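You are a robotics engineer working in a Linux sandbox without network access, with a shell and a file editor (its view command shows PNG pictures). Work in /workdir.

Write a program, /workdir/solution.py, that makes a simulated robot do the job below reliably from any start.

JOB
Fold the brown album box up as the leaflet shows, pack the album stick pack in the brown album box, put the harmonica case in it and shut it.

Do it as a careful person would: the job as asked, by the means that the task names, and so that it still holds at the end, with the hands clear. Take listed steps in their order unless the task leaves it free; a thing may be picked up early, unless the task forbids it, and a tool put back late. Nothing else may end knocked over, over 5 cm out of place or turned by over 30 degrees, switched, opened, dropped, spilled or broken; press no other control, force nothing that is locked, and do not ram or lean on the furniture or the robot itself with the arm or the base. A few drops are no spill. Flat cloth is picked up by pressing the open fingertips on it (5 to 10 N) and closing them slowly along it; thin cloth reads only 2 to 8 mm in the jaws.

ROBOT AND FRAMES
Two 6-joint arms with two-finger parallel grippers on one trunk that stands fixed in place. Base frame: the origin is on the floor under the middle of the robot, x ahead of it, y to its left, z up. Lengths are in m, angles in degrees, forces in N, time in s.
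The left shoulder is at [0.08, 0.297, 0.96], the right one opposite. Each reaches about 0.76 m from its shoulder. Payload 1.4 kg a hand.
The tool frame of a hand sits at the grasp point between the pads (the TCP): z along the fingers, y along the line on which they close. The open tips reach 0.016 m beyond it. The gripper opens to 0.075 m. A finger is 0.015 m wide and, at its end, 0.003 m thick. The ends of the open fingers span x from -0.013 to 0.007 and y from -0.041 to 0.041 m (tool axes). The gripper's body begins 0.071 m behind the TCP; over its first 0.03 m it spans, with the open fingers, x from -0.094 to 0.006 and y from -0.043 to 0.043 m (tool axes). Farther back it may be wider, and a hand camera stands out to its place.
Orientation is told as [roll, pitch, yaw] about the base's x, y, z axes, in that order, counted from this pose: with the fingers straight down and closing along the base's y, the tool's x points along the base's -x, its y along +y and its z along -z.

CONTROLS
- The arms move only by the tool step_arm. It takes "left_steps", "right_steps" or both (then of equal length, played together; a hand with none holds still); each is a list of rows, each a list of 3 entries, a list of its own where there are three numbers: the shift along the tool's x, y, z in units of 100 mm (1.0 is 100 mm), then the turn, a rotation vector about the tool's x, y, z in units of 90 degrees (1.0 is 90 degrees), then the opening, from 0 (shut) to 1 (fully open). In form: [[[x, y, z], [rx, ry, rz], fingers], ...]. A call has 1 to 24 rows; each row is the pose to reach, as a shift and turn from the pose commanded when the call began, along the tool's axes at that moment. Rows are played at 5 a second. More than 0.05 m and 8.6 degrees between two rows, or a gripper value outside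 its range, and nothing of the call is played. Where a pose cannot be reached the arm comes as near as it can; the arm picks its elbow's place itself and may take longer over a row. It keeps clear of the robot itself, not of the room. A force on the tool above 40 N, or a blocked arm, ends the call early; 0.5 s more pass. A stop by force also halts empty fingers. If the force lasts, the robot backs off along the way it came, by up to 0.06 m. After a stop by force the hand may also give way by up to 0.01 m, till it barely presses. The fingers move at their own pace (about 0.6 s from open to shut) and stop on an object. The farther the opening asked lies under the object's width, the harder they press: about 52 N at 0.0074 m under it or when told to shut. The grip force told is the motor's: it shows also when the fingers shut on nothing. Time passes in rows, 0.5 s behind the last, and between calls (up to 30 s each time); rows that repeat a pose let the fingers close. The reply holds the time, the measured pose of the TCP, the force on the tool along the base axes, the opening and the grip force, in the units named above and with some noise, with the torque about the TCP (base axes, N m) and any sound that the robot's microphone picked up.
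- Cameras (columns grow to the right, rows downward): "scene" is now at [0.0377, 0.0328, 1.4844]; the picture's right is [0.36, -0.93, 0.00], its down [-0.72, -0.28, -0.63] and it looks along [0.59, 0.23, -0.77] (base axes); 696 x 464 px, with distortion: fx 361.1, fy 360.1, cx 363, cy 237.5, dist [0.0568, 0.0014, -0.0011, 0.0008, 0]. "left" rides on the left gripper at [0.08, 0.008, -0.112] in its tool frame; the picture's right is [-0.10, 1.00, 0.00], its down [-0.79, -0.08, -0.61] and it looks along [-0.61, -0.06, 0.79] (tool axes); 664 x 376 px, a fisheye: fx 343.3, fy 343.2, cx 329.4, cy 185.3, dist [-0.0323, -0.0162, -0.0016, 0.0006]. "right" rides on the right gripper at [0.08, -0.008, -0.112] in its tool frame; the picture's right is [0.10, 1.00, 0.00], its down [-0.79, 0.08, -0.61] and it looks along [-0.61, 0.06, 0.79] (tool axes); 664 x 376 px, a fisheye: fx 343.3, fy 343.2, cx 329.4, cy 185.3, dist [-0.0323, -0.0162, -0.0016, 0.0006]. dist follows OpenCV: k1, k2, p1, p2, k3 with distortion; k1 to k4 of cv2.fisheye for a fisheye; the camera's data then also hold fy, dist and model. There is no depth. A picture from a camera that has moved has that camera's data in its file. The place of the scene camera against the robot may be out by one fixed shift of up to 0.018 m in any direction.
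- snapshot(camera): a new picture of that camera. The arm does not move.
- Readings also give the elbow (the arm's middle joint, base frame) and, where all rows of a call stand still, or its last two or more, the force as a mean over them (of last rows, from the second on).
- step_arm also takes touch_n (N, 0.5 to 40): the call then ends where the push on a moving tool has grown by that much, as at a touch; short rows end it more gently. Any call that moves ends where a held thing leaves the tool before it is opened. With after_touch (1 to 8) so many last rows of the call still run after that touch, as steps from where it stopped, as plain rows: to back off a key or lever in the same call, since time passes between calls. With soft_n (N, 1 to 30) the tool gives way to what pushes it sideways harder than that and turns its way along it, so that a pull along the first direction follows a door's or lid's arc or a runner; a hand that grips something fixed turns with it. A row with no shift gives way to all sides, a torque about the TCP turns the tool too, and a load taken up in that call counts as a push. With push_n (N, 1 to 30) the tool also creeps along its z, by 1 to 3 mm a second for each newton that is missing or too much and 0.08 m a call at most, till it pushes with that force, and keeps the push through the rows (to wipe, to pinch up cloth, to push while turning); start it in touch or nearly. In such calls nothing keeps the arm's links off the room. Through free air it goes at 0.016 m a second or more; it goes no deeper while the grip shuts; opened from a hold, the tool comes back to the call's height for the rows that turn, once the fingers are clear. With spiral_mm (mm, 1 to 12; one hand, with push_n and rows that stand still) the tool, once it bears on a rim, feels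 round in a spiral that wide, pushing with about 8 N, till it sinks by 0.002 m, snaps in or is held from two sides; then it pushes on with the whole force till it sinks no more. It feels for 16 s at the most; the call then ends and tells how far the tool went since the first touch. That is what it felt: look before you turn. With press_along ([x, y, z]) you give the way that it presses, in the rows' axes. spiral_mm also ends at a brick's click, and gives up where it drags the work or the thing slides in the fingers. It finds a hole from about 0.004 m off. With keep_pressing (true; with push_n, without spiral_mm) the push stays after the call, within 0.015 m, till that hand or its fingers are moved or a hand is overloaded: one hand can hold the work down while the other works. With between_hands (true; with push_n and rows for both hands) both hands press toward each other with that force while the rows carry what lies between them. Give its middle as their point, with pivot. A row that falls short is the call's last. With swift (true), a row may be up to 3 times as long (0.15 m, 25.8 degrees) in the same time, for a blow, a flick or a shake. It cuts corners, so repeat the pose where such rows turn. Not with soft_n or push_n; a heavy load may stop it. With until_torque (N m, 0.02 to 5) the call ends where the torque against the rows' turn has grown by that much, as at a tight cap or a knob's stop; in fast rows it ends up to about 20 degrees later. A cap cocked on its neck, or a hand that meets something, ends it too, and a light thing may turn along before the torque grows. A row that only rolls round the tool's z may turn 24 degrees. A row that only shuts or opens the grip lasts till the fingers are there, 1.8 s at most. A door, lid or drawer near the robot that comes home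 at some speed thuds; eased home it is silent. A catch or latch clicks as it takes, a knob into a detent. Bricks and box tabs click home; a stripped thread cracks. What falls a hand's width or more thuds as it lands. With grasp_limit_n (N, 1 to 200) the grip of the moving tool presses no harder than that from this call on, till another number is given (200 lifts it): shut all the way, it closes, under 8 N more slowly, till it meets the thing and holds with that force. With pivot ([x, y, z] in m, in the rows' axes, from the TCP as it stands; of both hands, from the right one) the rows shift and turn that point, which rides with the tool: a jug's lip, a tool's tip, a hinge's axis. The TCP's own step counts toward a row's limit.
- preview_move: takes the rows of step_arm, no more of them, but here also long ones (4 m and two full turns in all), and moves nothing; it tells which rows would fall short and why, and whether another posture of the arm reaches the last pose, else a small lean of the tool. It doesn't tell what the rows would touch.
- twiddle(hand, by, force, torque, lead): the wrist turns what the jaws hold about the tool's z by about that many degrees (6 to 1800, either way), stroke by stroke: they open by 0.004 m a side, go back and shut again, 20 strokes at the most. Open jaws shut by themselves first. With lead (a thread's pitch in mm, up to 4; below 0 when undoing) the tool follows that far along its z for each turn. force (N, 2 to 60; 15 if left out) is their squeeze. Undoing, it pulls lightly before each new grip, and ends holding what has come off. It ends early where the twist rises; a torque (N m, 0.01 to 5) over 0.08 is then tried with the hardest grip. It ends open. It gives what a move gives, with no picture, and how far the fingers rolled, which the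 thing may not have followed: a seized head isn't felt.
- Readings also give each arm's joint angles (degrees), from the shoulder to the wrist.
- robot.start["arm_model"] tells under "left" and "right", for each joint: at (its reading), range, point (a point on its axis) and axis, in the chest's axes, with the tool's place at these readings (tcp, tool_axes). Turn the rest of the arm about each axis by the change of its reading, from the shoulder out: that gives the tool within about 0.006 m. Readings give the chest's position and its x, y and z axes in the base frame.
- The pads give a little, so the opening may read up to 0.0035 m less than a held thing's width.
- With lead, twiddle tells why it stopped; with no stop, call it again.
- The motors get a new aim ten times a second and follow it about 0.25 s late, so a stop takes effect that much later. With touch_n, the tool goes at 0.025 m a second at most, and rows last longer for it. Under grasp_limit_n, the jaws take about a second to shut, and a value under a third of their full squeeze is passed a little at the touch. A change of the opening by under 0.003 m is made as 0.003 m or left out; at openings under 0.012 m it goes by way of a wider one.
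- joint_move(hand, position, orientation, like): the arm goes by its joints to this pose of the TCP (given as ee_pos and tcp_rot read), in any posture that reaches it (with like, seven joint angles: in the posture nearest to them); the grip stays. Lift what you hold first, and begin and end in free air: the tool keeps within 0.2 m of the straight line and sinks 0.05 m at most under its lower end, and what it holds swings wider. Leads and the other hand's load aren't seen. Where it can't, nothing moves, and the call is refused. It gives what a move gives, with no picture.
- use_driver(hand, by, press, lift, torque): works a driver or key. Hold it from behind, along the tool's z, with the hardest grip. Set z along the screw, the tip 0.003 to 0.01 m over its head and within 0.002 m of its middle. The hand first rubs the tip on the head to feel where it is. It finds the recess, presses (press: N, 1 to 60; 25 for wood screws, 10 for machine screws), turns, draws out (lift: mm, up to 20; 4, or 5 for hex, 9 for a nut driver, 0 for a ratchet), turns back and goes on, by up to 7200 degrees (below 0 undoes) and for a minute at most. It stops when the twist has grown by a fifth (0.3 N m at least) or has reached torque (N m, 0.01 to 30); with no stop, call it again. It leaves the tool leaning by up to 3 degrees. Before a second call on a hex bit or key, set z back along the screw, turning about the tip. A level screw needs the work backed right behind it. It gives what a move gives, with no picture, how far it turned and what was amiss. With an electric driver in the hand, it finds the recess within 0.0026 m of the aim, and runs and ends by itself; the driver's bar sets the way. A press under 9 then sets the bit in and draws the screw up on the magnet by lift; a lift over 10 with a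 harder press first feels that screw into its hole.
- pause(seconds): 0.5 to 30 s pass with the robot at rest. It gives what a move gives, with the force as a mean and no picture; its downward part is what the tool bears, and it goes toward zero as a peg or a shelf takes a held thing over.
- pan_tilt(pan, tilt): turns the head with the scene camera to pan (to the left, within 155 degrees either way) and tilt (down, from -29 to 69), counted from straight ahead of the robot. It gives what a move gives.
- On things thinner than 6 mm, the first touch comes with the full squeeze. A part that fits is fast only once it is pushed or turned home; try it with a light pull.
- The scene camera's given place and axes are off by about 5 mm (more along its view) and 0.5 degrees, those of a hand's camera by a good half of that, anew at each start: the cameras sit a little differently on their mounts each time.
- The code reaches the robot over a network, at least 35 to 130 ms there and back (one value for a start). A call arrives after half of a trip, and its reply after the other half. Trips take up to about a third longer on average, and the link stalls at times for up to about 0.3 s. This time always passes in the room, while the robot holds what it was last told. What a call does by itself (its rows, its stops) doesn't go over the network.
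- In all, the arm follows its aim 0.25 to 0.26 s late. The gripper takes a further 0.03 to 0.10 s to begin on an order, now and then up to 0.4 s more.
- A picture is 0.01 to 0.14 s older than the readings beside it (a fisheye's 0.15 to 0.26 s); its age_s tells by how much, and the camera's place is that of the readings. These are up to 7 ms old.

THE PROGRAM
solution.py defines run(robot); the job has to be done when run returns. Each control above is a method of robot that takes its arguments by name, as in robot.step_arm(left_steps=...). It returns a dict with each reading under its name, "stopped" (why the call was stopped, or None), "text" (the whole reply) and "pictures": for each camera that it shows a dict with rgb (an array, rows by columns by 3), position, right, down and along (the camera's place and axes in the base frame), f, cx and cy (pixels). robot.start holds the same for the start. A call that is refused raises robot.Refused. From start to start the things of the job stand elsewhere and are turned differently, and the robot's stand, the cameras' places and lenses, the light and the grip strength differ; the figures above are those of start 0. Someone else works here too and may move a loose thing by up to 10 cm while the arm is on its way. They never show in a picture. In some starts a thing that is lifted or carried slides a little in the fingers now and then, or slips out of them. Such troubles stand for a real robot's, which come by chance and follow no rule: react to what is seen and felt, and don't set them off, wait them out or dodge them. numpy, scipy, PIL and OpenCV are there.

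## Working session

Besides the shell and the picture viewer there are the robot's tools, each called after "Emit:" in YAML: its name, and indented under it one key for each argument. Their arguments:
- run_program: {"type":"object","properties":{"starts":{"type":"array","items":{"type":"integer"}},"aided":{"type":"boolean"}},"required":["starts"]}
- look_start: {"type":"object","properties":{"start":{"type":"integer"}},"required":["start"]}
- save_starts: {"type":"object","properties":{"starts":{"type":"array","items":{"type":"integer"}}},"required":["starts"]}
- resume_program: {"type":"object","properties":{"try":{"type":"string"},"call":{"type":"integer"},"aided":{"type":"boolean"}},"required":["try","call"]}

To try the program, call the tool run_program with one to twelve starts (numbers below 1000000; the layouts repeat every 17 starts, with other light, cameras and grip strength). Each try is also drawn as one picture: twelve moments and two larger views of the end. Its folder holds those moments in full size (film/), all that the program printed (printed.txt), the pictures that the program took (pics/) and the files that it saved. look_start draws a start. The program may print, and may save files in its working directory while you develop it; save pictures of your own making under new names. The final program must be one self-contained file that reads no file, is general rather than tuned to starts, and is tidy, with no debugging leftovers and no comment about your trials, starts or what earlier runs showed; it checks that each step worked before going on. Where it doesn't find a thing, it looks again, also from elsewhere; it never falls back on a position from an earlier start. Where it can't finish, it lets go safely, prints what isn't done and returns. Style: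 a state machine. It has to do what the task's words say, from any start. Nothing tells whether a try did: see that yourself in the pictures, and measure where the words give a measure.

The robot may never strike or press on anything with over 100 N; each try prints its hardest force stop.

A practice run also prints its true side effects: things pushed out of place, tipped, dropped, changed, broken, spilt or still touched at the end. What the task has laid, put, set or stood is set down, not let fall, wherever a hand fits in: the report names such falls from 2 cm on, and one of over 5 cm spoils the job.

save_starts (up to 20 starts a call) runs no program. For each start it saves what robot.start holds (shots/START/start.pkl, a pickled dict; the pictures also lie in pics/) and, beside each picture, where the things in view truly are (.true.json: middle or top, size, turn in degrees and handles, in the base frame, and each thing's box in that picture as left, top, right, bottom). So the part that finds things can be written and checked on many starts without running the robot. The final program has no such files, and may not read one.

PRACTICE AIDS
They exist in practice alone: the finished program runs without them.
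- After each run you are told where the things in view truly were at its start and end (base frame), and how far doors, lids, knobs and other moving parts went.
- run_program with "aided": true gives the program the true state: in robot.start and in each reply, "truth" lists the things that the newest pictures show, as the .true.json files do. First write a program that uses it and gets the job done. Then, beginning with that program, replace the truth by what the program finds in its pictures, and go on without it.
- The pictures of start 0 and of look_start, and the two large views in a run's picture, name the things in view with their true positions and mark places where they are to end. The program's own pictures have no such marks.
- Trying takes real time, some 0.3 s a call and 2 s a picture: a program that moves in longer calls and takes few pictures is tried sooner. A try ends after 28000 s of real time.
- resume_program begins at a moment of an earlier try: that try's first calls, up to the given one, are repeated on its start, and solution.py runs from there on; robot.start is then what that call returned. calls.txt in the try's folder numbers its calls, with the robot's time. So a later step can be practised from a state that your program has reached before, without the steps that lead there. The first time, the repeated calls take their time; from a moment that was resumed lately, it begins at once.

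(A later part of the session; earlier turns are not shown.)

```bash
cd /workdir/dev; cat src/30_est.py; cat src/20_card.py
```

```text
# ---------------------------------------------------------------- pictures

def finger_outline(sign):
    """Points and directions along the contour of a fully open fingertip, in the tool frame."""
    corners = np.array([(-23.8, 37.8, -6), (-6, 37.8, 16), (5.4, 37.8, 16), (5.4, 40.7, 16), (5.4, 44.7, -6)])
    corners = corners * (1, sign, 1) / 1000
    shares = (np.linspace(0, 0.85, 9), np.linspace(0.2, 0.8, 7), np.linspace(0.4, 0.6, 3), np.linspace(0.12, 1, 12))
    steps = np.diff(corners, axis=0)
    return (np.vstack([c + np.outer(k, d) for c, d, k in zip(corners, steps, shares)]),
            np.vstack([np.tile(d, (len(k), 1)) for d, k in zip(steps, shares)]))


def paint_hull(mask, camera, corners):
    i, j = np.triu_indices(len(corners), 1)
    k = np.linspace(0, 1, 6)[:, None, None]
    points = (corners[i] * k + corners[j] * (1 - k)).reshape(-1, 3)
    points = points[(points - camera.place) @ camera.axes[2] > 0.005]
    if len(points) > 2:
        cv2.fillConvexPoly(mask, cv2.convexHull(camera.project(points).astype(np.int32)), 1)


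def hand_hulls(width):
    w = width / 2
    finger = np.array([(0.006, w, 0.017), (-0.008, w, 0.017), (0.006, w + 0.003, 0.017), (-0.008, w + 0.003, 0.017),
                       (0.006, w, -0.062), (-0.09, w, -0.062), (0.006, w + 0.019, -0.062), (-0.09, w + 0.01, -0.062)])
    reach = max(0.045, w + 0.02)
    body = np.array([(x, y, z) for x in (-0.094, 0.007) for y in (-reach, reach) for z in (-0.068, -0.1)])
    return [finger, finger * (1, -1, 1), body]


CUBE = np.array([(x, y, z) for x in (-1, 1) for y in (-1, 1) for z in (-1, 1)], float)
PLATFORM = (np.array([-0.3, -0.43, 0.80]), np.array([0.168, 0.43, 0.885]))


def best_along(strength, k, least):
    best = np.clip(np.argmax(strength * (1 - 0.3 * (k / (k[-1] + 0.5)) ** 2), 1), 1, len(k) - 2)
    a, b, c = (strength[np.arange(len(best)), best + i] for i in (-1, 0, 1))
    shift = k[best] + np.clip(0.25 * (a - c) / np.minimum(a - 2 * b + c, -1e-6), -0.5, 0.5)
    return shift, (b > least) & (a > 0) & (c > 0)


def step_along(image, blind, pixels, normals, reach, least):
    """For each pixel, how far along its normal the image falls most steeply, and whether it does at all."""
    k = np.arange(-reach - 2, reach + 2.01, 0.5)
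    grid = pixels[:, None] + normals[:, None] * k[None, :, None]
    aside = (normals[:, ::-1] * (1.5, -1.5))[:, None]
    profile = (sample(image, grid) + sample(image, grid + aside) + sample(image, grid - aside)) / 3
    fall = profile[:, :-6] - profile[:, 6:]
    return best_along(np.where(sample(blind, grid[:, 3:-3]) > 0, 0, fall), k[3:-3], least)


def ridge_along(image, blind, pixels, normals, reach, least):
    """For each pixel, how far along its normal the image has a ridge, and whether it has one at all."""
    k = np.arange(-reach - 5, reach + 5.01, 0.5)
    grid = pixels[:, None] + normals[:, None] * k[None, :, None]
    profile = np.mean([sample(image, grid + (normals[:, ::-1] * (s, -s))[:, None]) for s in (-4, -2, 0, 2, 4)], 0)
    rise = profile[:, 9:-9] - np.maximum(profile[:, :-18], profile[:, 18:])
    return best_along(np.where(sample(blind, grid[:, 9:-9]) > 0, 0, rise), k[9:-9], least)


class View:
    """One picture with the arms' readings at that time."""

    def __init__(self, name, picture, arms):
        self.name, self.picture, self.arms = name, picture, arms
        self.rgb = cv2.GaussianBlur(picture["rgb"].astype(np.float32), (0, 0), 0.7)
        self.chroma = self.rgb / (self.rgb.sum(2, keepdims=True) + 25)
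        red = self.chroma @ (1, 0, -1)
        grey = (abs(red) < 0.12) & (self.rgb.sum(2) > 200)
        grey &= red <= (np.percentile(red[grey], 30) if grey.any() else 0)
        self.neutral = np.median(self.chroma[grey], axis=0) if grey.any() else np.zeros(3)
        self.brown = self.tint((1, 0, -1))      # naught on the table, 0.16 on card
        self.blind = None

    def tint(self, colour):
        return (self.chroma - self.neutral) @ np.array(colour, np.float32)

    @cached_property
    def card(self):
        """One where the picture shows card, minus one where it shows none, naught where the robot is."""
        return np.clip((self.brown - 0.1) / 0.04, -1, 1) * (1 - self.blind)

    @cached_property
    def flutes(self):
        """How much the picture is speckled with small dark holes, as the card's cut edges are."""
        light = cv2.GaussianBlur(np.log(self.picture["rgb"].sum(2, dtype=np.float32) + 40), (0, 0), 0.6)
        holes = cv2.morphologyEx(light, cv2.MORPH_BLACKHAT, cv2.getStructuringElement(cv2.MORPH_ELLIPSE, (7, 7)))
        return cv2.GaussianBlur(holes, (0, 0), 1.3)


# ---------------------------------------------------------------- what is known of the arms, cameras and card

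class Belief:
    """Kalman filter over the errors of arms and cameras, the card's place and its creases' angles."""

    FLEX = np.array([0, 0.03, 0.02, 0.4, 0.9, 0.7])       # degrees a N m that the readings miss
    PLAY = np.array([0.2, 0.05, 0.02, 0.05, 0.05, 0.04])   # degrees that a link trails its motor
    ARM = ([(0, s) for s in (1, 1.5, 2, 3.5, 1.5, 3.5)]                              # joint zeros
           + [(0, 12), (0, 6), (0, 4), (0, 0.4), (-0.7, 0.6), (0, 0.3)]              # root
           + [(0, s) for s in (2.3, 2.3, 3.6, 0.3, 0.3, 0.3)]                        # camera mount
           + [(-0.4, 0.2), (0, 0.8), (-1.8, 0.9)])                                   # lens
    SCENE = [(0, s) for s in (12, 12, 14, 0.6, 0.6, 0.6, 0.5)]
    JITTER = (0.35, 0.35, 0.35, 0.1, 0.1, 0.1)

    def __init__(self, start):
        blocks = {"left": self.ARM, "right": self.ARM, "scene": self.SCENE, "box": [(0, 1)] * 3,
                  "creases": [(0, 0.05)] * len(CREASES), "jitter": [(0, s) for s in self.JITTER]}
        ends = np.cumsum([len(b) for b in blocks.values()])
        self.part = {name: np.arange(end - len(b), end) for (name, b), end in zip(blocks.items(), ends)}
        prior = np.array(sum(blocks.values(), []), float)
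        self.x, self.cov = prior[:, 0].copy(), np.diag(prior[:, 1] ** 2)
        self.mount = {}
        for hand in ROOT:
            picture, R = start["pictures"][hand], from_rpy(start[hand + "_tcp_rot"])
            axes = np.array([picture["right"], picture["down"], picture["along"]], float)
            self.mount[hand] = ((np.array(picture["position"]) - start[hand + "_ee_pos"]) @ R, axes @ R)

    # -- the card

    @property
    def box(self):
        return self.x[self.part["box"]]

    def angles(self, x=None):
        return dict(zip(CREASES, (self.x if x is None else x)[self.part["creases"]]))

    def frames(self, x=None):
        x = self.x if x is None else x
        return CARD.frames(x[self.part["box"]], self.angles(x))

    def slot(self, crease):
        return self.part["creases"][CREASES.index(crease)]

    def reset(self, index, value, spread):
        index = np.atleast_1d(index)
        self.x[index] = value
        self.cov[index, :] = self.cov[:, index] = 0
        self.cov[index, index] = np.square(spread)

    def loosen(self, index, spread):
        self.cov[index, index] += np.square(spread)

    # -- the arms

    def link_error(self, hand, q, lag, load, x=None):
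        zeros = (self.x if x is None else x)[self.part[hand][:6]]
        return zeros + self.FLEX * (gravity_torque(hand, q) + load) - self.PLAY * lag

    def root_error(self, hand, x=None):
        e = (self.x if x is None else x)[self.part[hand][6:12]]
        return e[:3] / 1000, rot(e[3:])

    def true_link(self, hand, q, x=None):
        """Where the tool truly is at these angles of the links."""
        p, R = forward(hand, q)[:2]
        shift, turn = self.root_error(hand, x)
        return ROOT[hand] + shift + turn @ (p - ROOT[hand]), turn @ R

    def true_tool(self, hand, q, lag, load, x=None):
        """Where the tool truly is at these readings."""
        return self.true_link(hand, q + self.link_error(hand, q, lag, load, x), x)

    def link_angles(self, hand, p, R):
        """Angles of the links that put the tool truly at this pose, and the arm's slack."""
        shift, turn = self.root_error(hand)
        return inverse(hand, ROOT[hand] + (p - ROOT[hand] - shift) @ turn, turn.T @ R)

    # -- the cameras

    def camera(self, view, x=None):
        """The camera of a view and, for a hand's camera, the tool's pose."""
        x = self.x if x is None else x
        e, jitter, picture = x[self.part[view.name]], x[self.part["jitter"]], view.picture
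        if view.name == "scene":
            axes = np.array([picture["right"], picture["down"], picture["along"]], float)
            place = np.array(picture["position"]) + (e[:3] + jitter[:3]) / 1000
            return Camera(picture, place, rot(e[3:6] + jitter[3:] / 5) @ axes, (e[6], 0, 0)), None
        p, R = self.true_tool(view.name, *view.arms[view.name][:3], x)
        p, R = p + jitter[:3] / 1000, rot(jitter[3:]) @ R
        place, axes = self.mount[view.name]
        place = p + R @ (place + e[12:15] @ axes / 1000)
        return Camera(picture, place, rot(e[15:18]).T @ axes @ R.T, e[18:21]), (p, R)

    def admit(self, view):
        """Starts work on a new picture and marks the pixels that the robot covers."""
        self.reset(self.part["jitter"], 0, self.JITTER)
        camera, _ = self.camera(view)
        mask = np.zeros(view.brown.shape, np.uint8)
        for hand, (q, lag, load, width) in view.arms.items():
            p, R = self.true_tool(hand, q, lag, load)
            for hull in hand_hulls(width):
                paint_hull(mask, camera, hull @ R.T + p)
            joints = forward(hand, q)[2]
            limbs = [(joints[0] - EZ * 0.06, joints[1]), (joints[1], joints[2]), (joints[2], joints[3])]
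            if hand != view.name:
                limbs += [(joints[3], joints[4]), (joints[4], p + R @ (-0.044, 0, -0.11))]
                paint_hull(mask, camera, np.vstack([CUBE * 0.025 + (0.08, 0, -0.12), (-0.04, 0, -0.14)]) @ R.T + p)
            for a, b in limbs[:2 if hand == view.name else None]:
                paint_hull(mask, camera, np.vstack([a + CUBE * 0.036, b + CUBE * 0.036]))
        low, high = PLATFORM
        for y in np.linspace(low[1], high[1], 9)[:-1]:
            corners = [(x, y + dy, z) for x in (0.0, high[0]) for dy in (0, high[1] / 4) for z in (low[2], high[2])]
            paint_hull(mask, camera, np.array(corners))
        if camera.fisheye:
            rows, columns = np.indices(mask.shape)
            mask[np.hypot(columns - camera.middle[0], rows - camera.middle[1]) > 335] = 1
        view.blind = cv2.dilate(mask, np.ones((7, 7), np.uint8)).astype(np.float32)

    def solve(self, residual, used, start, scale):
        """Robust iterated update from the present belief; gives the new state and its covariance."""
        x = start.copy()
        for _ in range(3):
            r = residual(x)
            J = np.empty((len(r), len(used)))
            for k, i in enumerate(used):
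                y = x.copy()
                y[i] += 0.01
                J[:, k] = (residual(y) - r) / 0.01
            weight = 1 / (1 + (r / scale) ** 2) / max(scale, 0.8) ** 2
            info = J.T @ (J * weight[:, None])
            gain = self.cov[:, used] @ np.linalg.inv(np.eye(len(used)) + info @ self.cov[np.ix_(used, used)])
            x = self.x + gain @ (info @ (x - self.x)[used] - J.T @ (weight * r))
        cov = self.cov - gain @ info @ self.cov[used]
        return x, (cov + cov.T) / 2

    def fit_fingers(self, view):
        """Learns how a hand's camera is mounted from the open fingertips in its picture."""
        camera, (p, R) = self.camera(view)
        red = view.rgb[..., 0] / 200
        level = np.log(red + 0.05)
        shifts = np.stack(np.meshgrid(*[np.arange(-18, 19.0)] * 2), -1).reshape(-1, 1, 2)
        found = []
        for sign in (1, -1):
            points, along = finger_outline(sign)
            pixels = camera.project(points @ R.T + p)
            normals = unit((camera.project((points + along * 0.01) @ R.T + p) - pixels)[:, ::-1] * (1, -1))
            normals *= np.sign(((pixels - pixels.mean(0)) * normals).sum())
            rise = sample(level, pixels + shifts + normals * 2) - sample(level, pixels + shifts - normals * 2)
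            score = np.minimum(rise, 0.6).mean(1)
            if score.max() < 0.45:
                return False
            pixels = pixels + shifts[score.argmax()]
            shift, ok = step_along(red, np.zeros_like(red), pixels, -normals, 3, 0.06)
            found.append((points[ok], (pixels - normals * shift[:, None])[ok], normals[ok]))
        points, targets, normals = (np.vstack(a) for a in zip(*found))

        def residual(x):
            seen, (p, R) = self.camera(view, x)
            return ((seen.project(points @ R.T + p) - targets) * normals).sum(1)

        x = self.x
        for scale in (10, 2, 1):
            x, cov = self.solve(residual, self.part[view.name][12:], x, scale)
        if np.median(abs(residual(x))) > 0.5:
            return False
        self.x, self.cov = x, cov
        return True

    def unknowns(self, view):
        loose = [i for i in self.part["creases"] if self.cov[i, i] > 0.01]
        return np.concatenate([self.part[view.name], self.part["box"], self.part["jitter"], loose]).astype(int)

    def fit_card(self, view, x, reaches):
        """Fits the card's edges to a picture from this state on; gives a state, its covariance and the share that fits."""
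        used, cov, share = self.unknowns(view), self.cov, 0.0

        def residual(x):
            return ((self.camera(view, x)[0].project(CARD.points(self.frames(x), which)) - targets) * normals).sum(1)

        for reach in reaches:
            frames, camera = self.frames(x), self.camera(view, x)[0]
            found, expected = [], 0
            for edges, seek, image, least in ((CARD.contours, step_along, view.brown, 0.05),
                                              (CARD.rims, ridge_along, view.flutes, 0.05)):
                which, pixels, normals = edges(frames, camera)
                shift, ok = seek(image, view.blind, pixels, normals, reach, least)
                found.append((which[ok], (pixels + normals * shift[:, None])[ok], normals[ok]))
                expected += (sample(view.blind, pixels) == 0).sum()
            which, targets, normals = (np.concatenate(a) for a in zip(*found))
            if len(which) < 20:
                return self.x, self.cov, 0.0
            x, cov = self.solve(residual, used, x, 0.25 * reach)
            share = (abs(residual(x)) < 1.2).sum() / expected
        return x, cov, share


# ---------------------------------------------------------------- the card

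THICK = 3.0
HALF_X, HALF_Y, WALL = 96.6, 81.7, 49.0
SIDES = (("L", -1), ("R", 1))


def cut_pattern():
    """Each panel's parent, a point of its crease, its way out from there and its outline, flat, in mm."""
    def band(x0, y0, x1, y1):
        return [(-x0, y0), (x0, y0), (x1, y1), (-x1, y1)]

    panels = {
        "base": (None, None, None, band(HALF_X, -HALF_Y, HALF_X, HALF_Y)),
        "front": ("base", (0, -HALF_Y), (0, -1), band(98, -HALF_Y, 98, -132)),
        "top": ("front", (0, -130.6), (0, -1), band(95, -130.6, 95, -137.1)),
        "inner": ("top", (0, -137.1), (0, -1), band(93.9, -137.1, 91.5, -186.1)),
        "back": ("base", (0, HALF_Y), (0, 1), band(HALF_X, HALF_Y, HALF_X, 131.8)),
        "lid": ("back", (0, 130.6), (0, 1), band(93.8, 130.6, 93.8, 285)),
        "flap": ("lid", (0, 283.7), (0, 1), band(88.7, 283.7, 76.5, 327)),
    }
    halves = {
        "tab": ("inner", (0, -186.1), (0, -1), [(37, -186.1), (72, -186.1), (72, -189), (37, -189)]),
        "side": ("base", (HALF_X, 0), (1, 0), [(HALF_X, -78.3), (145.8, -78.3), (145.8, 78.3), (HALF_X, 78.3)]),
        "front ear": ("side", (121, -78.3), (0, -1),
                      [(99, -78.3), (144.2, -78.3), (144.2, -118.5), (134, -139.2), (99, -139.2)]),
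        "back ear": ("side", (121, 78.3), (0, 1), [(99, 78.3), (144.2, 78.3), (144.2, 115), (134.4, 135), (99, 135)]),
        "wing": ("lid", (92, 207), (1, 0), [(92, 136.3), (102, 139.4), (111.6, 146.3), (122.8, 160.6),
                                            (134.2, 182), (134.2, 262), (92, 278.9)]),
    }
    for tag, s in SIDES:
        for name, (parent, crease, out, outline) in halves.items():
            panels[f"{name} {tag}"] = (f"side {tag}" if parent == "side" else parent, (s * crease[0], crease[1]),
                                       (s * out[0], out[1]), [(s * x, y) for x, y in outline])
    return panels


PANELS = cut_pattern()
NAMES = list(PANELS)
CREASES = [name for name in NAMES[1:] if not name.startswith("tab")]


class Card:
    """The blank as hinged slabs, with sample points along their edges."""

    def __init__(self, step=4.0):
        self.planes, rows = [], []
        for i, name in enumerate(NAMES):
            outline = np.array(PANELS[name][3], float)
            planes = [(0, 0, 1, THICK), (0, 0, -1, 0)]
            for a, b in zip(outline, np.roll(outline, -1, 0)):
                t = unit(b - a)
                m = np.array([t[1], -t[0]])
                m *= np.sign(m @ (a - outline.mean(0)))
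                planes.append((*m, 0, m @ a))
                count = max(1, int(np.linalg.norm(b - a) / step))
                for k in range(count):
                    p = a + (b - a) * (k + 0.5) / count
                    rows += [(i, *p, z, *t, 0, *m, 0, 0, 0, up) for z, up in ((0, -1), (THICK / 2, 0), (THICK, 1))]
            self.planes.append(np.array(planes, float))
        rows = np.array(rows)
        self.panel = rows[:, 0].astype(int)
        self.point, self.tangent, self.outward, self.normal = np.split(rows[:, 1:], 4, axis=1)
        self.point = self.point / 1000
        self.arris = self.normal[:, 2] != 0
        beyond = self.point + self.outward * 0.0005
        joined = [(beyond * 1000 @ planes[:, :3].T < planes[:, 3]).all(1) for planes in self.planes]
        self.cut = ~self.arris & ~np.any(joined, axis=0)

    @staticmethod
    def frames(pose, angles):
        """Rotation and offset of each panel, from the flat pattern into the base frame."""
        placed = {"base": (rot(EZ * pose[2]), np.array([pose[0] / 1000, pose[1] / 1000, TABLE]))}
        for name in NAMES[1:]:
            parent, crease, out, _ = PANELS[name]
            R, o = placed[parent]
            turn = rot(np.array([out[1], -out[0], 0]) * angles.get(name, 0.0))
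            h = np.array([*crease, THICK / 2]) / 1000
            placed[name] = (R @ turn, o + R @ (h - turn @ h))
        return np.array([placed[n][0] for n in NAMES]), np.array([placed[n][1] for n in NAMES])

    @staticmethod
    def slabs(frames):
        """The corners of each panel."""
        return [np.array([(*p, z) for p in PANELS[name][3] for z in (0, THICK)]) / 1000 @ R.T + offset
                for name, R, offset in zip(NAMES, *frames)]

    def points(self, frames, which):
        i = self.panel[which]
        return np.einsum("nij,nj->ni", frames[0][i], self.point[which]) + frames[1][i]

    def cast(self, frames, origin, rays):
        """The panel that each ray meets first (-1 for none) and how far away."""
        nearest, who = np.full(len(rays), 9.0), np.full(len(rays), -1)
        for i, planes in enumerate(self.planes):
            slope = rays @ frames[0][i] @ planes[:, :3].T
            gap = planes[:, 3] / 1000 - planes[:, :3] @ ((origin - frames[1][i]) @ frames[0][i])
            t = gap / np.where(abs(slope) < 1e-9, 1e-9, slope)
            enter, leave = np.where(slope < 0, t, -9).max(1), np.where(slope >= 0, t, 9).min(1)
            hit = (enter < leave) & (enter > 0) & (enter < nearest)
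            nearest[hit], who[hit] = enter[hit], i
        return who, nearest

    def contours(self, frames, camera):
        """Samples of the outline against the background: their numbers, pixels and outward normals."""
        which = np.flatnonzero(self.arris)
        R, world = frames[0][self.panel[which]], self.points(frames, which)
        t, m, n = (np.einsum("nij,nj->ni", R, v[which]) for v in (self.tangent, self.outward, self.normal))
        view, pixels = world - camera.place, camera.project(world)
        keep = (((view * m).sum(1) < 0) != ((view * n).sum(1) < 0)) & camera.inside(pixels)
        keep &= view @ camera.axes[2] > 0.03
        which, world, view, pixels, t, away = (a[keep] for a in (which, world, view, pixels, t, m + n))
        out = unit(np.cross(t, view))
        out *= np.sign((out * away).sum(1))[:, None]
        far = np.linalg.norm(view, axis=1)
        probes = np.vstack([view - out * 0.0004, view + out * 0.0012, view + out * far[:, None] * 0.012])
        who, depth = (a.reshape(3, -1) for a in self.cast(frames, camera.place, unit(probes)))
        normals = unit((camera.project(world + t * 0.001) - pixels)[:, ::-1] * (1, -1))
        normals *= np.sign((normals * (camera.project(world + out * 0.001) - pixels)).sum(1))[:, None]
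        keep = (who[0] == self.panel[which]) & (abs(depth[0] - far) < 0.012) & (who[1:] < 0).all(0)
        return which[keep], pixels[keep], normals[keep]

    def rims(self, frames, camera, panels=None):
        """Samples of the cut faces that show their flutes: numbers, pixels and normals."""
        which = np.flatnonzero(self.cut if panels is None else self.cut & np.isin(self.panel, panels))
        R, world = frames[0][self.panel[which]], self.points(frames, which)
        t, m = (np.einsum("nij,nj->ni", R, v[which]) for v in (self.tangent, self.outward))
        view, pixels = world - camera.place, camera.project(world)
        far = np.linalg.norm(view, axis=1)
        keep = (-(view * m).sum(1) / far ** 2 * camera.focal[0] * THICK / 1000 > 2) & camera.inside(pixels)
        keep &= (view @ camera.axes[2] > 0.03) & (self.cast(frames, camera.place, unit(view))[1] > far - 0.002)
        normals = unit((camera.project(world + t * 0.001) - pixels)[:, ::-1] * (1, -1))
        return which[keep], pixels[keep], normals[keep]


def carried_by(crease):
    """The numbers of the panels that turn with a crease."""
    panels = [crease]
    for name in NAMES:
        if PANELS[name][0] in panels:
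            panels.append(name)
    return [NAMES.index(name) for name in panels]


CARD = Card()
```

```bash
cd /workdir/dev; cat src/40_arm.py; cat vv.py; python3 vv.py 1.6 070:v0497 069:v0508
```

```text
# ---------------------------------------------------------------- moving the arms

class Pose:
    """A point of the tool at a place, with the tool's axes, its opening and the push that it is to give."""

    def __init__(self, at, R, width, point=TIP, push=(0, 0, 0), twist=(0, 0, 0), aim=None):
        self.at, self.R, self.width, self.point = np.asarray(at, float), R, width, np.asarray(point, float)
        self.push, self.twist = np.asarray(push, float), np.asarray(twist, float)
        self.aim = width if aim is None else aim        # the opening that is asked for

    @property
    def tcp(self):
        return self.at - self.R @ self.point

    def but(self, **changes):
        fields = dict(vars(self), aim=None) if "width" in changes else vars(self)
        return Pose(**{**fields, **changes})

    def towards(self, other, k):
        mixed = {name: value + (getattr(other, name) - value) * k for name, value in vars(self).items()}
        return Pose(**{**mixed, "R": self.R @ rot(rotvec(self.R.T @ other.R) * k)})


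def row_count(a, b):
    """The number of rows that the step from one command to another takes."""
    return int(max(np.linalg.norm(b[0] - a[0]) / 0.047, np.linalg.norm(rotvec(a[1].T @ b[1])) / 8.3)) + 1


def joint_rows(hand, a, b):
    """The number of rows for an even move between two sets of joint angles."""
    poses = [forward(hand, q) for q in np.linspace(a, b, 7)]
    return int(6 * max(max(np.linalg.norm(v[0] - u[0]) / 0.043, np.linalg.norm(rotvec(u[1].T @ v[1])) / 7.8)
                       for u, v in zip(poses, poses[1:]))) + 1


def between(a, b, count):
    turn = rotvec(a[1].T @ b[1])
    return [(a[0] + (b[0] - a[0]) * k, a[1] @ rot(turn * k), b[2]) for k in np.arange(1, count + 1) / count]


class Arm:
    """Turns true poses into commands that allow for the soft joints and their friction."""

    def __init__(self, hand, rig):
        self.hand, self.rig = hand, rig
        self.stiction = np.array([0.15, 0.3, 0.35, 0.45, 0.45, 0.3])
        self.command = self.read()
        self.opening = min(FULL_OPEN, self.width)
        self.drift, self.load = np.zeros(6), np.zeros(6)      # which way each joint last moved, and its load
        self.goal, self.lead = None, np.zeros(3)              # the last pose asked for, and how far beyond it aims
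        self.doubt = 0.0                                      # how unsure the command is, since a call was cut short

    def read(self):
        return np.array(self.rig.reply[self.hand + "_ee_pos"]), from_rpy(self.rig.reply[self.hand + "_tcp_rot"])

    @property
    def q(self):
        return inverse(self.hand, *self.read())[0]

    @property
    def width(self):
        return self.rig.reply[self.hand + "_gripper_width"]

    def friction(self, q, load=0):
        return self.stiction + 0.07 * abs(gravity_torque(self.hand, q) + load) / STIFFNESS

    def strain(self):
        return inverse(self.hand, *self.command)[0] - self.q

    def state(self):
        q = self.q
        lag = np.clip((self.strain() + self.load / STIFFNESS) / self.friction(q, self.load), -1, 1)
        return q, lag, self.load, self.width

    def tool(self):
        return self.rig.belief.true_tool(self.hand, *self.state()[:3])

    def here(self, point=TIP):
        p, R = self.tool()
        return Pose(p + R @ point, R, self.width, point, aim=self.opening)

    def felt(self, point=TIP):
        """The push that the tool gives at this point, from how far the joints trail their commands."""
        q = self.q
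        p, R, points, axes = forward(self.hand, q)
        friction = self.friction(q, self.load)
        lever = np.cross(axes, p + R @ point - points) / (STIFFNESS * friction)[:, None]
        return np.linalg.lstsq(lever, self.strain() / friction - self.drift, rcond=None)[0]

    def motor_angles(self, pose):
        """The readings at which the tool truly has this pose, and the load on the joints there."""
        belief = self.rig.belief
        q = belief.link_angles(self.hand, pose.tcp, pose.R)[0]
        p, R, points, axes = forward(self.hand, q)
        load = -(np.cross(axes, p + R @ pose.point - points) @ pose.push + axes @ pose.twist)
        return q - belief.link_error(self.hand, q, 0, load), load

    def plan(self, way, speed, spin):
        """Commands, five a second, along straight lines from the last goal through the poses of `way`."""
        last = self.goal or self.here(way[0].point)
        before, rows = self.motor_angles(last)[0], []
        for goal in way:
            goal = goal.but(at=goal.at + self.lead)
            count = max(np.linalg.norm(goal.at - last.at) / speed, np.linalg.norm(rotvec(last.R.T @ goal.R)) / spin,
                        np.linalg.norm(goal.push - last.push) / 14, 0.01)
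            count = int(np.ceil(count * 5))
            for k in range(1, count + 1):
                pose = last.towards(goal, k / count)
                q, self.load = self.motor_angles(pose)
                self.drift = np.clip(self.drift + (q - before) / 0.1, -1, 1)
                give = self.drift * (self.friction(q, self.load) + Belief.PLAY) - self.load / STIFFNESS
                row = (*forward(self.hand, q + give)[:2], pose.aim)
                rows += between(rows[-1], row, row_count(rows[-1], row)) if rows else [row]
                before = q
            last = goal
        self.goal = last
        return rows

    def glide(self, *way, **options):
        return self.rig.move({self: way}, **options)

    def catch_up(self, goal, limit):
        """Aims the farther from now on, the more the hand trails this pose."""
        short = goal.at - self.here(goal.point).at
        self.lead = np.clip(self.lead + 0.7 * unit(short) * max(np.linalg.norm(short) - 0.001, 0), -limit, limit)

    def swing(self, path, width):
        """Moves the links through these angles, in free air, and learns how much the joints stick and trail."""
        rows, before = [], path[0]
        for goal in path[1:]:
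            for q in np.linspace(before, goal, joint_rows(self.hand, before, goal) + 1)[1:]:
                self.drift = np.clip(self.drift + (q - before) / 0.1, -1, 1)
                motors = q - self.rig.belief.link_error(self.hand, q, 0, 0)
                row = (*forward(self.hand, motors + self.drift * (self.friction(q) + Belief.PLAY))[:2], width)
                rows += between(rows[-1], row, row_count(rows[-1], row)) if rows else [row]
                before = q
        self.goal, self.lead, self.load = None, np.zeros(3), np.zeros(6)
        if not self.rig.play({self: rows + rows[-1:]}):
            return False
        excess, moved = self.strain() - self.drift * self.friction(self.q), abs(path[-1] - path[-2]) > 3
        self.stiction += 0.15 * (1 - self.doubt) * moved * np.clip(excess * self.drift, -0.3, 0.3)
        self.stiction = np.maximum(self.stiction, 0.05)
        self.command = forward(self.hand, inverse(self.hand, *self.command)[0] - self.doubt * excess)[:2]
        self.doubt /= 1 + self.doubt
        return True


class Rig:
    """The robot with its latest readings."""

    def __init__(self, robot):
        self.robot, self.reply, self.clicks = robot, robot.start, 0
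        self.belief = Belief(robot.start)
        self.arms = {hand: Arm(hand, self) for hand in ROOT}

    def call(self, control, **arguments):
        self.reply = {**self.reply, **getattr(self.robot, control)(**arguments)}
        self.clicks += "".join(re.findall("heard:.*", self.reply["text"])).count("click")
        return self.reply

    def play(self, plans, **options):
        """Sends planned commands; tells whether all of them were played."""
        length = max(len(rows) for rows in plans.values())
        plans = {arm: (rows + rows[-1:] * length)[:length] for arm, rows in plans.items()}
        for _ in range(length // 24 + 12):
            lead = max(row_count(arm.command, rows[0]) for arm, rows in plans.items())
            plans = {arm: between(arm.command, rows[0], lead) + rows[1:] for arm, rows in plans.items()}
            steps = {}
            for arm, rows in plans.items():
                p0, R0 = arm.command
                steps[arm.hand + "_steps"] = [[((p - p0) @ R0 * 10).tolist(), (rotvec(R0.T @ R) / 90).tolist(),
                                               float(np.clip(aim / FULL_OPEN, 0, 1))] for p, R, aim in rows[:24]]
            reply = self.call("step_arm", **steps, **options)
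            stop = reply["stopped"] or ""
            cut_short = stop or "out of reach" in reply["text"]
            for arm in self.arms.values() if stop else ():      # a stop leaves the resting arm slack too
                plans.setdefault(arm, [(*arm.command, arm.opening)] * len(rows))
            for arm, rows in plans.items():
                arm.command, arm.opening = (arm.read() if cut_short else rows[:24][-1][:2]), rows[:24][-1][2]
            if cut_short and "held thing" not in stop:
                for arm in plans:
                    arm.goal, arm.load, arm.doubt = None, np.zeros(6), 1.0
                return False
            done = int(re.search(r"row (\d+)", stop).group(1)) - 1 if stop else 24
            plans = {arm: rows[done:] for arm, rows in plans.items() if rows[done:]}
            if not plans:
                return True
        return False

    def move(self, ways, speed=0.08, spin=35, dwell=0, **options):
        """Moves one or both hands through their poses."""
        plans = {arm: arm.plan(way, speed, spin) for arm, way in ways.items()}
        return self.play({arm: rows + rows[-1:] * dwell for arm, rows in plans.items()}, **options)

    def follow(self, goals, limit=0.025, **options):
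        """Moves each hand to its pose, and lets it catch up from then on."""
        self.move({arm: [goal] for arm, goal in goals.items()}, **{"speed": 0.05, **options})
        for arm, goal in goals.items():
            arm.catch_up(goal, limit)

    def view(self, name):
        picture = self.call("snapshot", camera=name)["pictures"][name]
        view = View(name, picture, {hand: arm.state() for hand, arm in self.arms.items()})
        self.belief.admit(view)
        return view
# vv.py scale RUN_start:vNNNN ... : re-runs locate offline and draws the result
import sys,pickle,glob,numpy as np,cv2
from lib import *
import lib
lib.OPT['save']=False
def load_view(spec):
    run,name=spec.split(':'); run=run if '_' in run else run+'_'; d=pickle.load(open(sorted(glob.glob(f'/workdir/runs/{run.replace("_","_start")}{"*" if run.endswith("_") else ""}/{name}.pkl'))[0],'rb'))
    v=View(d['name'],{**d['pic'],'rgb':cv2.imdecode(d['pic']['rgb'],1)},d['arms'])
    b=Belief.__new__(Belief); S=pickle.load(open(sorted(glob.glob('/workdir/shots/*/start.pkl'))[0],'rb')); b.__init__(S); b.x,b.cov,b.mount=d['x'].copy(),d['cov'].copy(),d['mount']; b.admit(v)
    return b,v,d
if __name__=='__main__':
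    ims=[]; sc=float(sys.argv[1])
    for spec in sys.argv[2:]:
        b,v,d=load_view(spec); keep={}
        f0=Belief.fit_card
        def f(self,*a):
            r=f0(self,*a); keep['x']=r[0]; return r
        Belief.fit_card=f; lib.D['T']=d['T']; lib.locate(b,v,d['unsure'],d['span'],d['turn']); Belief.fit_card=f0
        ims.append(overlay(b,v,sc,keep['x']))
    W=max(i.shape[1] for i in ims); cv2.imwrite('/tmp/m.png',np.vstack([np.pad(i,((0,0),(0,W-i.shape[1]),(0,0))) for i in ims]))
0 LOOK r FAIL 0.55 dbox[-12.8  -1.5  -0.2] lid=60/65 flap=54/52
0 LOOK r ok 0.77 dbox[-12.1  -0.4   0.5] back=88/90 lid=58/55 flap=51/53 sR=93/89
```

View /tmp/m.png

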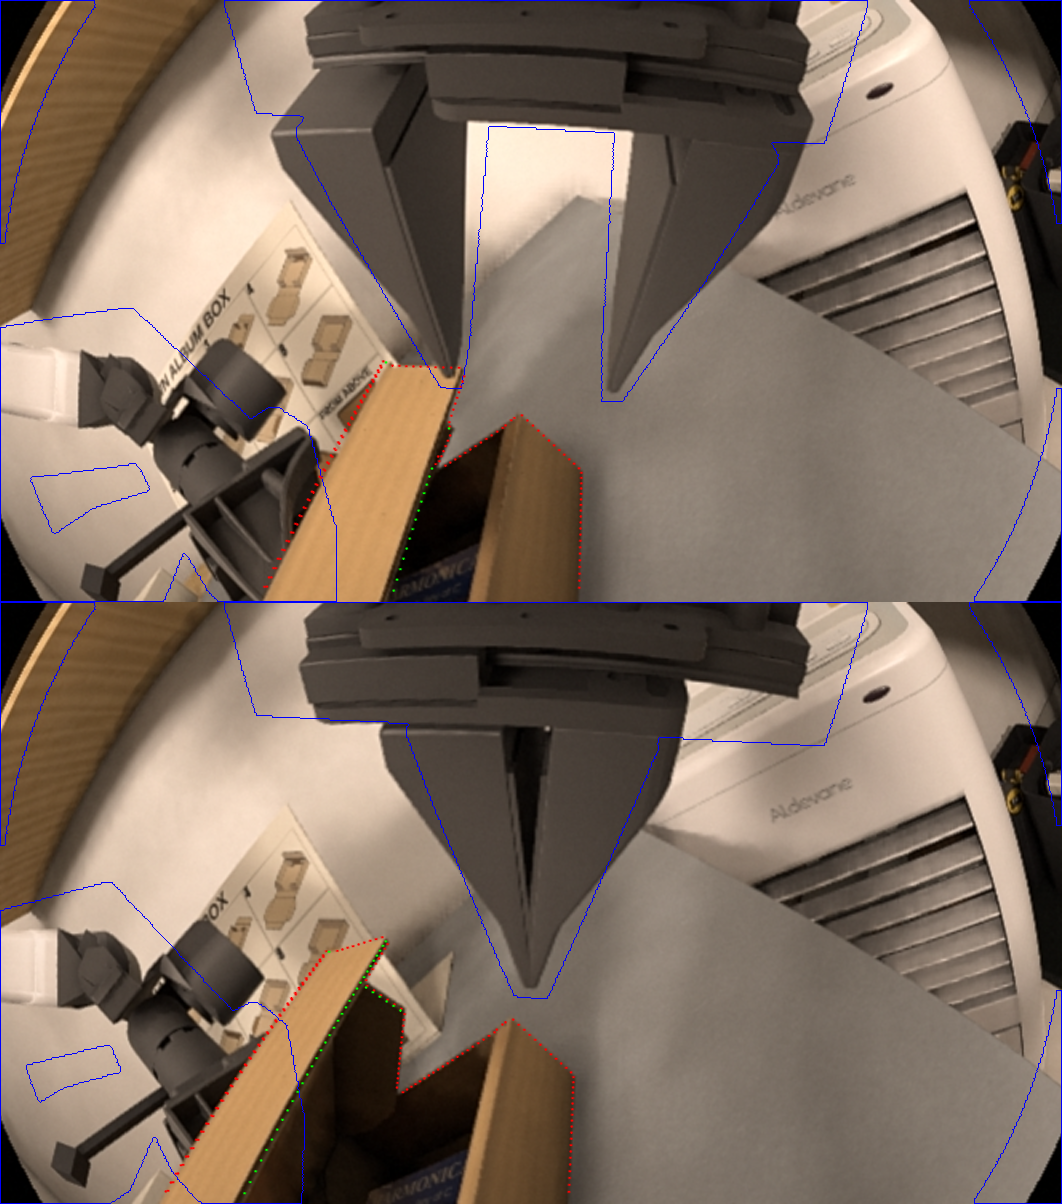

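```bash
cd /workdir/dev; sed -n 1,60p src/50_strokes.py; cat > e1.py <<'E'
from ed import *
edit('55_strokes.py',("""    def aside(self):
        return self.pose((70, 100), 0, -45, self.GAP)
""","""    def aside(self, back=0):
        pose = self.pose((70, 100), 0, -45, 0)
        return pose.but(at=pose.at + pose.R @ (0.04, 0, -back))
"""))
edit('70_job.py',("""        self.glance(arm)
        return Tucker""","""        if not self.glance(arm):
            arm.glide(Tucker(self.belief.frames(), *way).aside(0.03))
            self.glance(arm)
        return Tucker"""))
E
python3 e1.py; ./mk.sh o.py st.py x1.py
```

```text
# ---------------------------------------------------------------- strokes that fold the card

WIDE = FULL_OPEN * 1000
LENGTH = {"side": 49.2, "wing": 42.2, "flap": 43.3, "front": 48.9, "back": 48.9}


def on_card(frames, x, y, z):
    """The place of a point that is given in mm from the middle of the box's base."""
    return frames[1][0] + frames[0][0] @ (x, y, z) / 1000


class Straddle:
    """A hand set across a crease; places are (out, up) in mm from the middle of the crease."""

    def __init__(self, frames, crease, along, flip, lean):
        self.crease, self.along, self.flip = crease, along, flip
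        self.length, self.cost = LENGTH[crease.split()[0]], abs(lean) / 3
        _, point, out, _ = PANELS[crease]
        self.out = frames[0][0] @ (*out, 0)
        self.axis = np.cross(self.out, EZ)
        self.origin = on_card(frames, *point, THICK / 2) + self.axis * along / 1000
        self.upright = rot(self.out * lean) @ np.array([-flip * self.axis, flip * self.out, -EZ]).T
        self.corner = -0.0055 * np.sign(self.upright[2, 0].round(2))

    def pose(self, place, aside, tilt, gap, press=0, inward=0, twist=0, squeeze=0):
        """The point of the fingers' end that lies `aside` mm outward of their middle is at `place`."""
        return Pose(self.origin + (self.out * place[0] + EZ * place[1]) / 1000, rot(self.axis * tilt) @ self.upright,
                    gap / 1000, (self.corner, self.flip * aside / 1000, TIP_Z), -EZ * press - self.out * inward,
                    -self.axis * twist, max(gap - squeeze, 0) / 1000)

    def measure(self, arm, aside=0):
        """The place where such a point of the fingers' end is now."""
        at = arm.here(self.pose((0, 0), aside, 0, 0).point).at - self.origin
        return np.array([at @ self.out, at[2]]) * 1000


class Folder(Straddle):
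    """Folds a short panel: the inner finger holds the card down and the outer one works the free edge."""

    PRESS = 17

    def __init__(self, frames, crease, along, flip, lean=0):
        super().__init__(frames, crease, along, flip, lean)
        self.low, self.top = (-4.5, 28) if crease.startswith("side") else (-20, 32)      # the range of the tilt
        R, offset = (part[NAMES.index(PANELS[crease][0])] for part in frames)
        self.afloat = offset + R @ frames[0][0].T @ (self.origin - frames[1][0])     # the crease, when not pressed
        self.slope = np.arcsin((R @ frames[0][0].T @ self.out)[2]) / RAD
        self.cost += abs(along) / 8 if crease.startswith("side") else 0

    @property
    def outline(self):
        return [self.vantage(), self.toe((self.length, 55), self.low, 60),
                self.toe((self.length + 8, 0), self.low, 60, press=3), self.heel(24, -2.3, WIDE, press=self.PRESS),
                self.heel(24, self.top - 6, 70, press=self.PRESS), self.heel(38, self.top, 35, press=self.PRESS)]

    def vantage(self):
        return self.pose((-20, 72 + (self.afloat[2] - self.origin[2]) * 1000), 0, 0, WIDE)
```

Emit:
resume_program:
  try: "064_start0"
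  call: 472
  aided: true

```text
start 0: the program ran to its end; ended at 1068 s after 36 calls; force stops 0; side effects: none; picture: runs/071_start0/film.png
truly, at the start (base frame, m): brown album box middle [0.436, 0.229, 0.741], turned 41.0 degrees; album stick pack middle [0.543, -0.026, 0.749], turned 178.0 degrees; brown album box inside top [0.435, 0.23, 0.743], turned 41.0 degrees; harmonica case middle [0.638, 0.041, 0.751], turned -84.0 degrees; brown album box left back ear middle [0.275, 0.23, 0.741], turned to 0.0 degrees (shut 90.0, open 0.0); brown album box back wall middle [0.366, 0.309, 0.741], turned to -0.0 degrees (shut 90.0, open 0.0); brown album box left lid wing middle [0.214, 0.316, 0.741], turned to 0.0 degrees (shut 90.0, open 0.0); brown album box left side middle [0.344, 0.15, 0.741], turned to 0.0 degrees (shut 90.0, open 0.0); brown album box lid middle [0.3, 0.386, 0.741], turned to 0.0 degrees (shut 90.0, open 0.0); brown album box right back ear middle [0.458, 0.388, 0.741], turned to 0.0 degrees (shut 90.0, open 0.0); brown album box lid flap middle [0.237, 0.459, 0.741], turned to 0.0 degrees (shut 90.0, open 0.0); brown album box left front ear middle [0.415, 0.069, 0.741], turned to -0.0 degrees (shut 90.0, open 0.0); brown album box right lid wing middle [0.382, 0.461, 0.741], turned to 0.0 degrees (shut 90.0, open 0.0); brown album box front wall middle [0.505, 0.149, 0.741], turned to -0.0 degrees (shut 90.0, open 0.0); brown album box right side middle [0.527, 0.308, 0.741], turned to 0.0 degrees (shut 90.0, open 0.0); brown album box wall top middle [0.524, 0.128, 0.741], turned to -0.0 degrees (shut 90.0, open 0.0)
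truly, at the end (base frame, m): brown album box middle [0.47, 0.06, 0.741], turned 30.0 degrees; album stick pack middle [0.435, 0.038, 0.752], turned -60.0 degrees; brown album box inside top [0.469, 0.061, 0.743], turned 30.0 degrees; harmonica case middle [0.501, 0.078, 0.754], turned -61.0 degrees; brown album box lid flap middle [0.392, 0.198, 0.937], turned to 52.5 degrees (shut 90.0, open 0.0); album box leaflet middle [0.581, 0.472, 0.873], turned -48.0 degrees; brown album box lid middle [0.399, 0.184, 0.848], turned to 24.1 degrees (shut 90.0, open 0.0); shirt basket middle [0.103, 0.841, 0.785], turned -135.0 degrees; brown album box right lid wing middle [0.487, 0.214, 0.858], turned to 93.4 degrees (shut 90.0, open 0.0); brown album box left lid wing middle [0.329, 0.124, 0.858], turned to 93.9 degrees (shut 90.0, open 0.0)
truly, parts that move: brown album box left back ear turns from 90 (shut) to 0 (open) degrees: 0 at the start, 0 to 91.4 on the way, 91.4 at the end; brown album box back wall turns from 90 (shut) to 0 (open) degrees: -0 at the start, -0 to 90.6 on the way, 45.5 at the end; brown album box left lid wing turns from 90 (shut) to 0 (open) degrees: 0 at the start, 0 to 93.9 on the way, 93.9 at the end; brown album box left side turns from 90 (shut) to 0 (open) degrees: 0 at the start, 0 to 89.8 on the way, 89.7 at the end; brown album box lid turns from 90 (shut) to 0 (open) degrees: 0 at the start, -0.7 to 49.8 on the way, 24.1 at the end; brown album box right back ear turns from 90 (shut) to 0 (open) degrees: 0 at the start, 0 to 90.8 on the way, 90.1 at the end; brown album box lid flap turns from 90 (shut) to 0 (open) degrees: 0 at the start, 0 to 77.3 on the way, 52.5 at the end; brown album box left front ear turns from 90 (shut) to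 0 (open) degrees: -0 at the start, -0 to 90.3 on the way, 89.6 at the end
Stopped, as it did not come right in several tries. Not done: x; x; make sure that the lid stays shut.
```

```bash
cd /workdir/dev; N=75 ./last | cut -c1-170 | sed 's/ g3[0-9]//; s/ A([-0-9,]*) \(th-[0-9]*\) w0/ \1/' | grep -v snapshot
```

```text
#### 071_start0
resumed (988.4, 0.433) 988.5 0.4324
== lid 0 call 472 t=988 back=2 beL=91 beR=88 flap=54 front=89 feL=90 feR=90 inner=93 sL=90 sR=89 top=86 wL=94 wR=94
ROOM [('l', 1, 25), ('r', -1, 20)] '12') [459.9  56.6  29.5]
473 travel L w75 flap=53.8 lid=-0.7
474 travel R w0 back=2.1 flap=53.8 lid=-0.7
475 LOOK r ok 1.00 dbox[-11.4  -0.3   0. ] beR=90/88
476 travel L w75 back=2.1 flap=53.8 lid=-0.7
477 LOOK l ok 0.87 dbox[-12.5  -1.2  -0.2] beR=92/88
478 travel L w0 back=2.1 flap=53.8 lid=-0.7
479 lid R (9,-82,67) w0 flap=53.8 lid=-0.7
480 lid R (6,-77,51) w0 flap=53.8 lid=-0.7
481 lift L B(235,8) th-50 flap=53.8 lid=-0.7
482 lift L B(199,1) th-50 back=4.1 flap=77.3 lid=-0.0
483 lift L B(197,11) th-50 back=6.5 flap=74.1 lid=0.8
484 lift L B(114,156) th-50 back=45.8 flap=54.0 lid=12.8
485 lift L B(58,26) th-51 back=36.7 lid=22.0
486 sweep L B(-1,63) th-46 back=90.5 beR=90 lid=19.1
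487 sweep L B(-14,122) th-46 back=87.8 flap=53.1 lid=19.0
488 sweep L B(-32,116) th-46 back=90.5 flap=53.1 lid=27.7
489 sweep L B(-40,107) th-47 back=90.5 flap=53.0 lid=36.7
490 sweep L B(-44,93) th-47 back=90.5 flap=53.0 lid=46.7
491 sweep L B(-51,116) A(-5,58) th-52 w74 back=89.3 flap=52.6 lid=49.8
492 settle L B(-47,106) A(-2,55) th-48 w68 back=90.5 flap=52.6 lid=41.2
493 settle L B(-47,104) A(-3,54) th-49 w67 back=90.6 flap=52.6 lid=42.8
494 settle L B(-46,105) A(-3,54) th-49 w67 back=90.6 flap=52.6 lid=43.0
495 settle L B(-49,103) A(-3,54) th-48 w67 back=90.6 flap=52.6 lid=43.0
496 leave L B(93,109) A(146,56) th-45 w75 back=46.6 flap=52.5 lid=24.7
497 let_go L (-10,205,88) w75 back=46.6 flap=52.5 lid=24.7
498 let_go L (-10,204,101) w75 back=46.6 flap=52.5 lid=24.7
499 let_go R (6,-77,54) w20 back=45.5 flap=52.5 lid=24.1 box(470,60,30)
500 let_go R (6,-75,99) w20 back=45.5 flap=52.5 lid=24.1
501 travel L w75 back=45.5 lid=24.1
502 travel R w74 flap=52.5 lid=24.1
== check 0 call 502 t=1050 back=46 beL=91 beR=90 flap=52 front=89 feL=90 feR=90 inner=93 lid=24 sL=90 sR=89 top=86 wL=94 wR=93
503 pause flap=52.5 lid=24.1
504 LOOK s ok 0.86 dbox[-10.3  -3.    0. ] back=90/46 lid=90/24 flap=50/52 front=92/89 sR=86/89
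504 LOOK s FAIL 0.48 dbox[-10.7  -4.2  -0. ] back=89/46 lid=55/24 flap=55/52
504 LOOK s ok 0.69 dbox[-10.8  -0.3  -0.2] back=44/46 lid=28/24 flap=16/52 sR=87/89
504 LOOK s ok 0.96 dbox[-10.7  -0.4  -0.3] back=44/46 lid=26/24 flap=47/52 sR=87/89
504 LOOK s ok 0.97 dbox[-10.9  -0.3  -0.3] back=45/46 lid=25/24 flap=48/52 sR=87/89
504 LOOK s ok 0.97 dbox[-10.8  -0.4  -0.3] back=45/46 lid=26/24 flap=48/52 sR=87/89
504 LOOK s ok 0.97 dbox[-10.8  -0.3  -0.3] back=44/46 lid=26/24 flap=90/52 sR=87/89
505 let_go L (12,526,288) w75 flap=52.5 lid=24.1
506 let_go L (12,526,288) w75 flap=52.5 lid=24.1
507 let_go R (-508,-383,281) w74 flap=52.5 lid=24.1
508 let_go R (-508,-383,281) w74 flap=52.5 lid=24.1
END t=1068 back=46 beL=91 beR=90 flap=52 front=89 feL=90 feR=90 inner=93 lid=24 sL=90 sR=89 top=86 wL=94 wR=93
```

```bash
cd /workdir/dev; cat > e1.py <<'E'
from ed import *
edit('55_strokes.py',("""        arm.glide(self.tip((-44, 92), -45, WIDE, inward=3, press=2), speed=0.04, dwell=2)
""","""        for gap in (0, WIDE):
            arm.glide(self.tip((-43, 93), -33, gap, inward=3, press=2), speed=0.04, dwell=gap > 0)
"""),("""self.behind(90, 12, 75)] + self.duet""","""self.behind(90, 12, 75), self.tip((-43, 93), -33, WIDE)] \\
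            + self.duet"""))
E
python3 e1.py; echo "OPT['mirror']=False; OPT['fine']=('back','lid','flap'); Job.STATES['tuck']=('x',3); Job.STATES['lid']=('x',2)" > x1.py; ./mk.sh o.py st.py x1.py
```

```text
(no output)
```

Emit:
resume_program:
  try: "064_start0"
  call: 472
  aided: true

```text
start 0: the program ran to its end; ended at 1096 s after 54 calls; force stops 0; side effects: none; picture: runs/072_start0/film.png
truly, at the start (base frame, m): brown album box middle [0.436, 0.229, 0.741], turned 41.0 degrees; album stick pack middle [0.543, -0.026, 0.749], turned 178.0 degrees; brown album box inside top [0.435, 0.23, 0.743], turned 41.0 degrees; harmonica case middle [0.638, 0.041, 0.751], turned -84.0 degrees; brown album box left back ear middle [0.275, 0.23, 0.741], turned to 0.0 degrees (shut 90.0, open 0.0); brown album box back wall middle [0.366, 0.309, 0.741], turned to -0.0 degrees (shut 90.0, open 0.0); brown album box left lid wing middle [0.214, 0.316, 0.741], turned to 0.0 degrees (shut 90.0, open 0.0); brown album box left side middle [0.344, 0.15, 0.741], turned to 0.0 degrees (shut 90.0, open 0.0); brown album box lid middle [0.3, 0.386, 0.741], turned to 0.0 degrees (shut 90.0, open 0.0); brown album box right back ear middle [0.458, 0.388, 0.741], turned to 0.0 degrees (shut 90.0, open 0.0); brown album box lid flap middle [0.237, 0.459, 0.741], turned to 0.0 degrees (shut 90.0, open 0.0); brown album box left front ear middle [0.415, 0.069, 0.741], turned to -0.0 degrees (shut 90.0, open 0.0); brown album box right lid wing middle [0.382, 0.461, 0.741], turned to 0.0 degrees (shut 90.0, open 0.0); brown album box front wall middle [0.505, 0.149, 0.741], turned to -0.0 degrees (shut 90.0, open 0.0); brown album box right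 side middle [0.527, 0.308, 0.741], turned to 0.0 degrees (shut 90.0, open 0.0); brown album box wall top middle [0.524, 0.128, 0.741], turned to -0.0 degrees (shut 90.0, open 0.0)
truly, at the end (base frame, m): brown album box middle [0.47, 0.054, 0.741], turned 28.0 degrees; album stick pack middle [0.434, 0.033, 0.752], turned -62.0 degrees; brown album box inside top [0.469, 0.055, 0.743], turned 28.0 degrees; harmonica case middle [0.501, 0.071, 0.754], turned -62.0 degrees; album box leaflet middle [0.581, 0.472, 0.873], turned -48.0 degrees; shirt basket middle [0.103, 0.841, 0.785], turned -135.0 degrees
truly, parts that move: brown album box left back ear turns from 90 (shut) to 0 (open) degrees: 0 at the start, 0 to 90.6 on the way, 89.4 at the end; brown album box back wall turns from 90 (shut) to 0 (open) degrees: -0 at the start, -0 to 90.5 on the way, 87.6 at the end; brown album box left lid wing turns from 90 (shut) to 0 (open) degrees: 0 at the start, 0 to 93.9 on the way, 93.4 at the end; brown album box left side turns from 90 (shut) to 0 (open) degrees: 0 at the start, 0 to 89.8 on the way, 89.7 at the end; brown album box lid turns from 90 (shut) to 0 (open) degrees: 0 at the start, -0.7 to 94.9 on the way, 94.9 at the end; brown album box right back ear turns from 90 (shut) to 0 (open) degrees: 0 at the start, 0 to 90.1 on the way, 89.4 at the end; brown album box lid flap turns from 90 (shut) to 0 (open) degrees: 0 at the start, 0 to 103.7 on the way, 84.8 at the end; brown album box left front ear turns from 90 (shut) to 0 (open) degrees: -0 at the start, -0 to 90.2 on the way, 89.6 at the end
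The box is folded, packed and shut.
```

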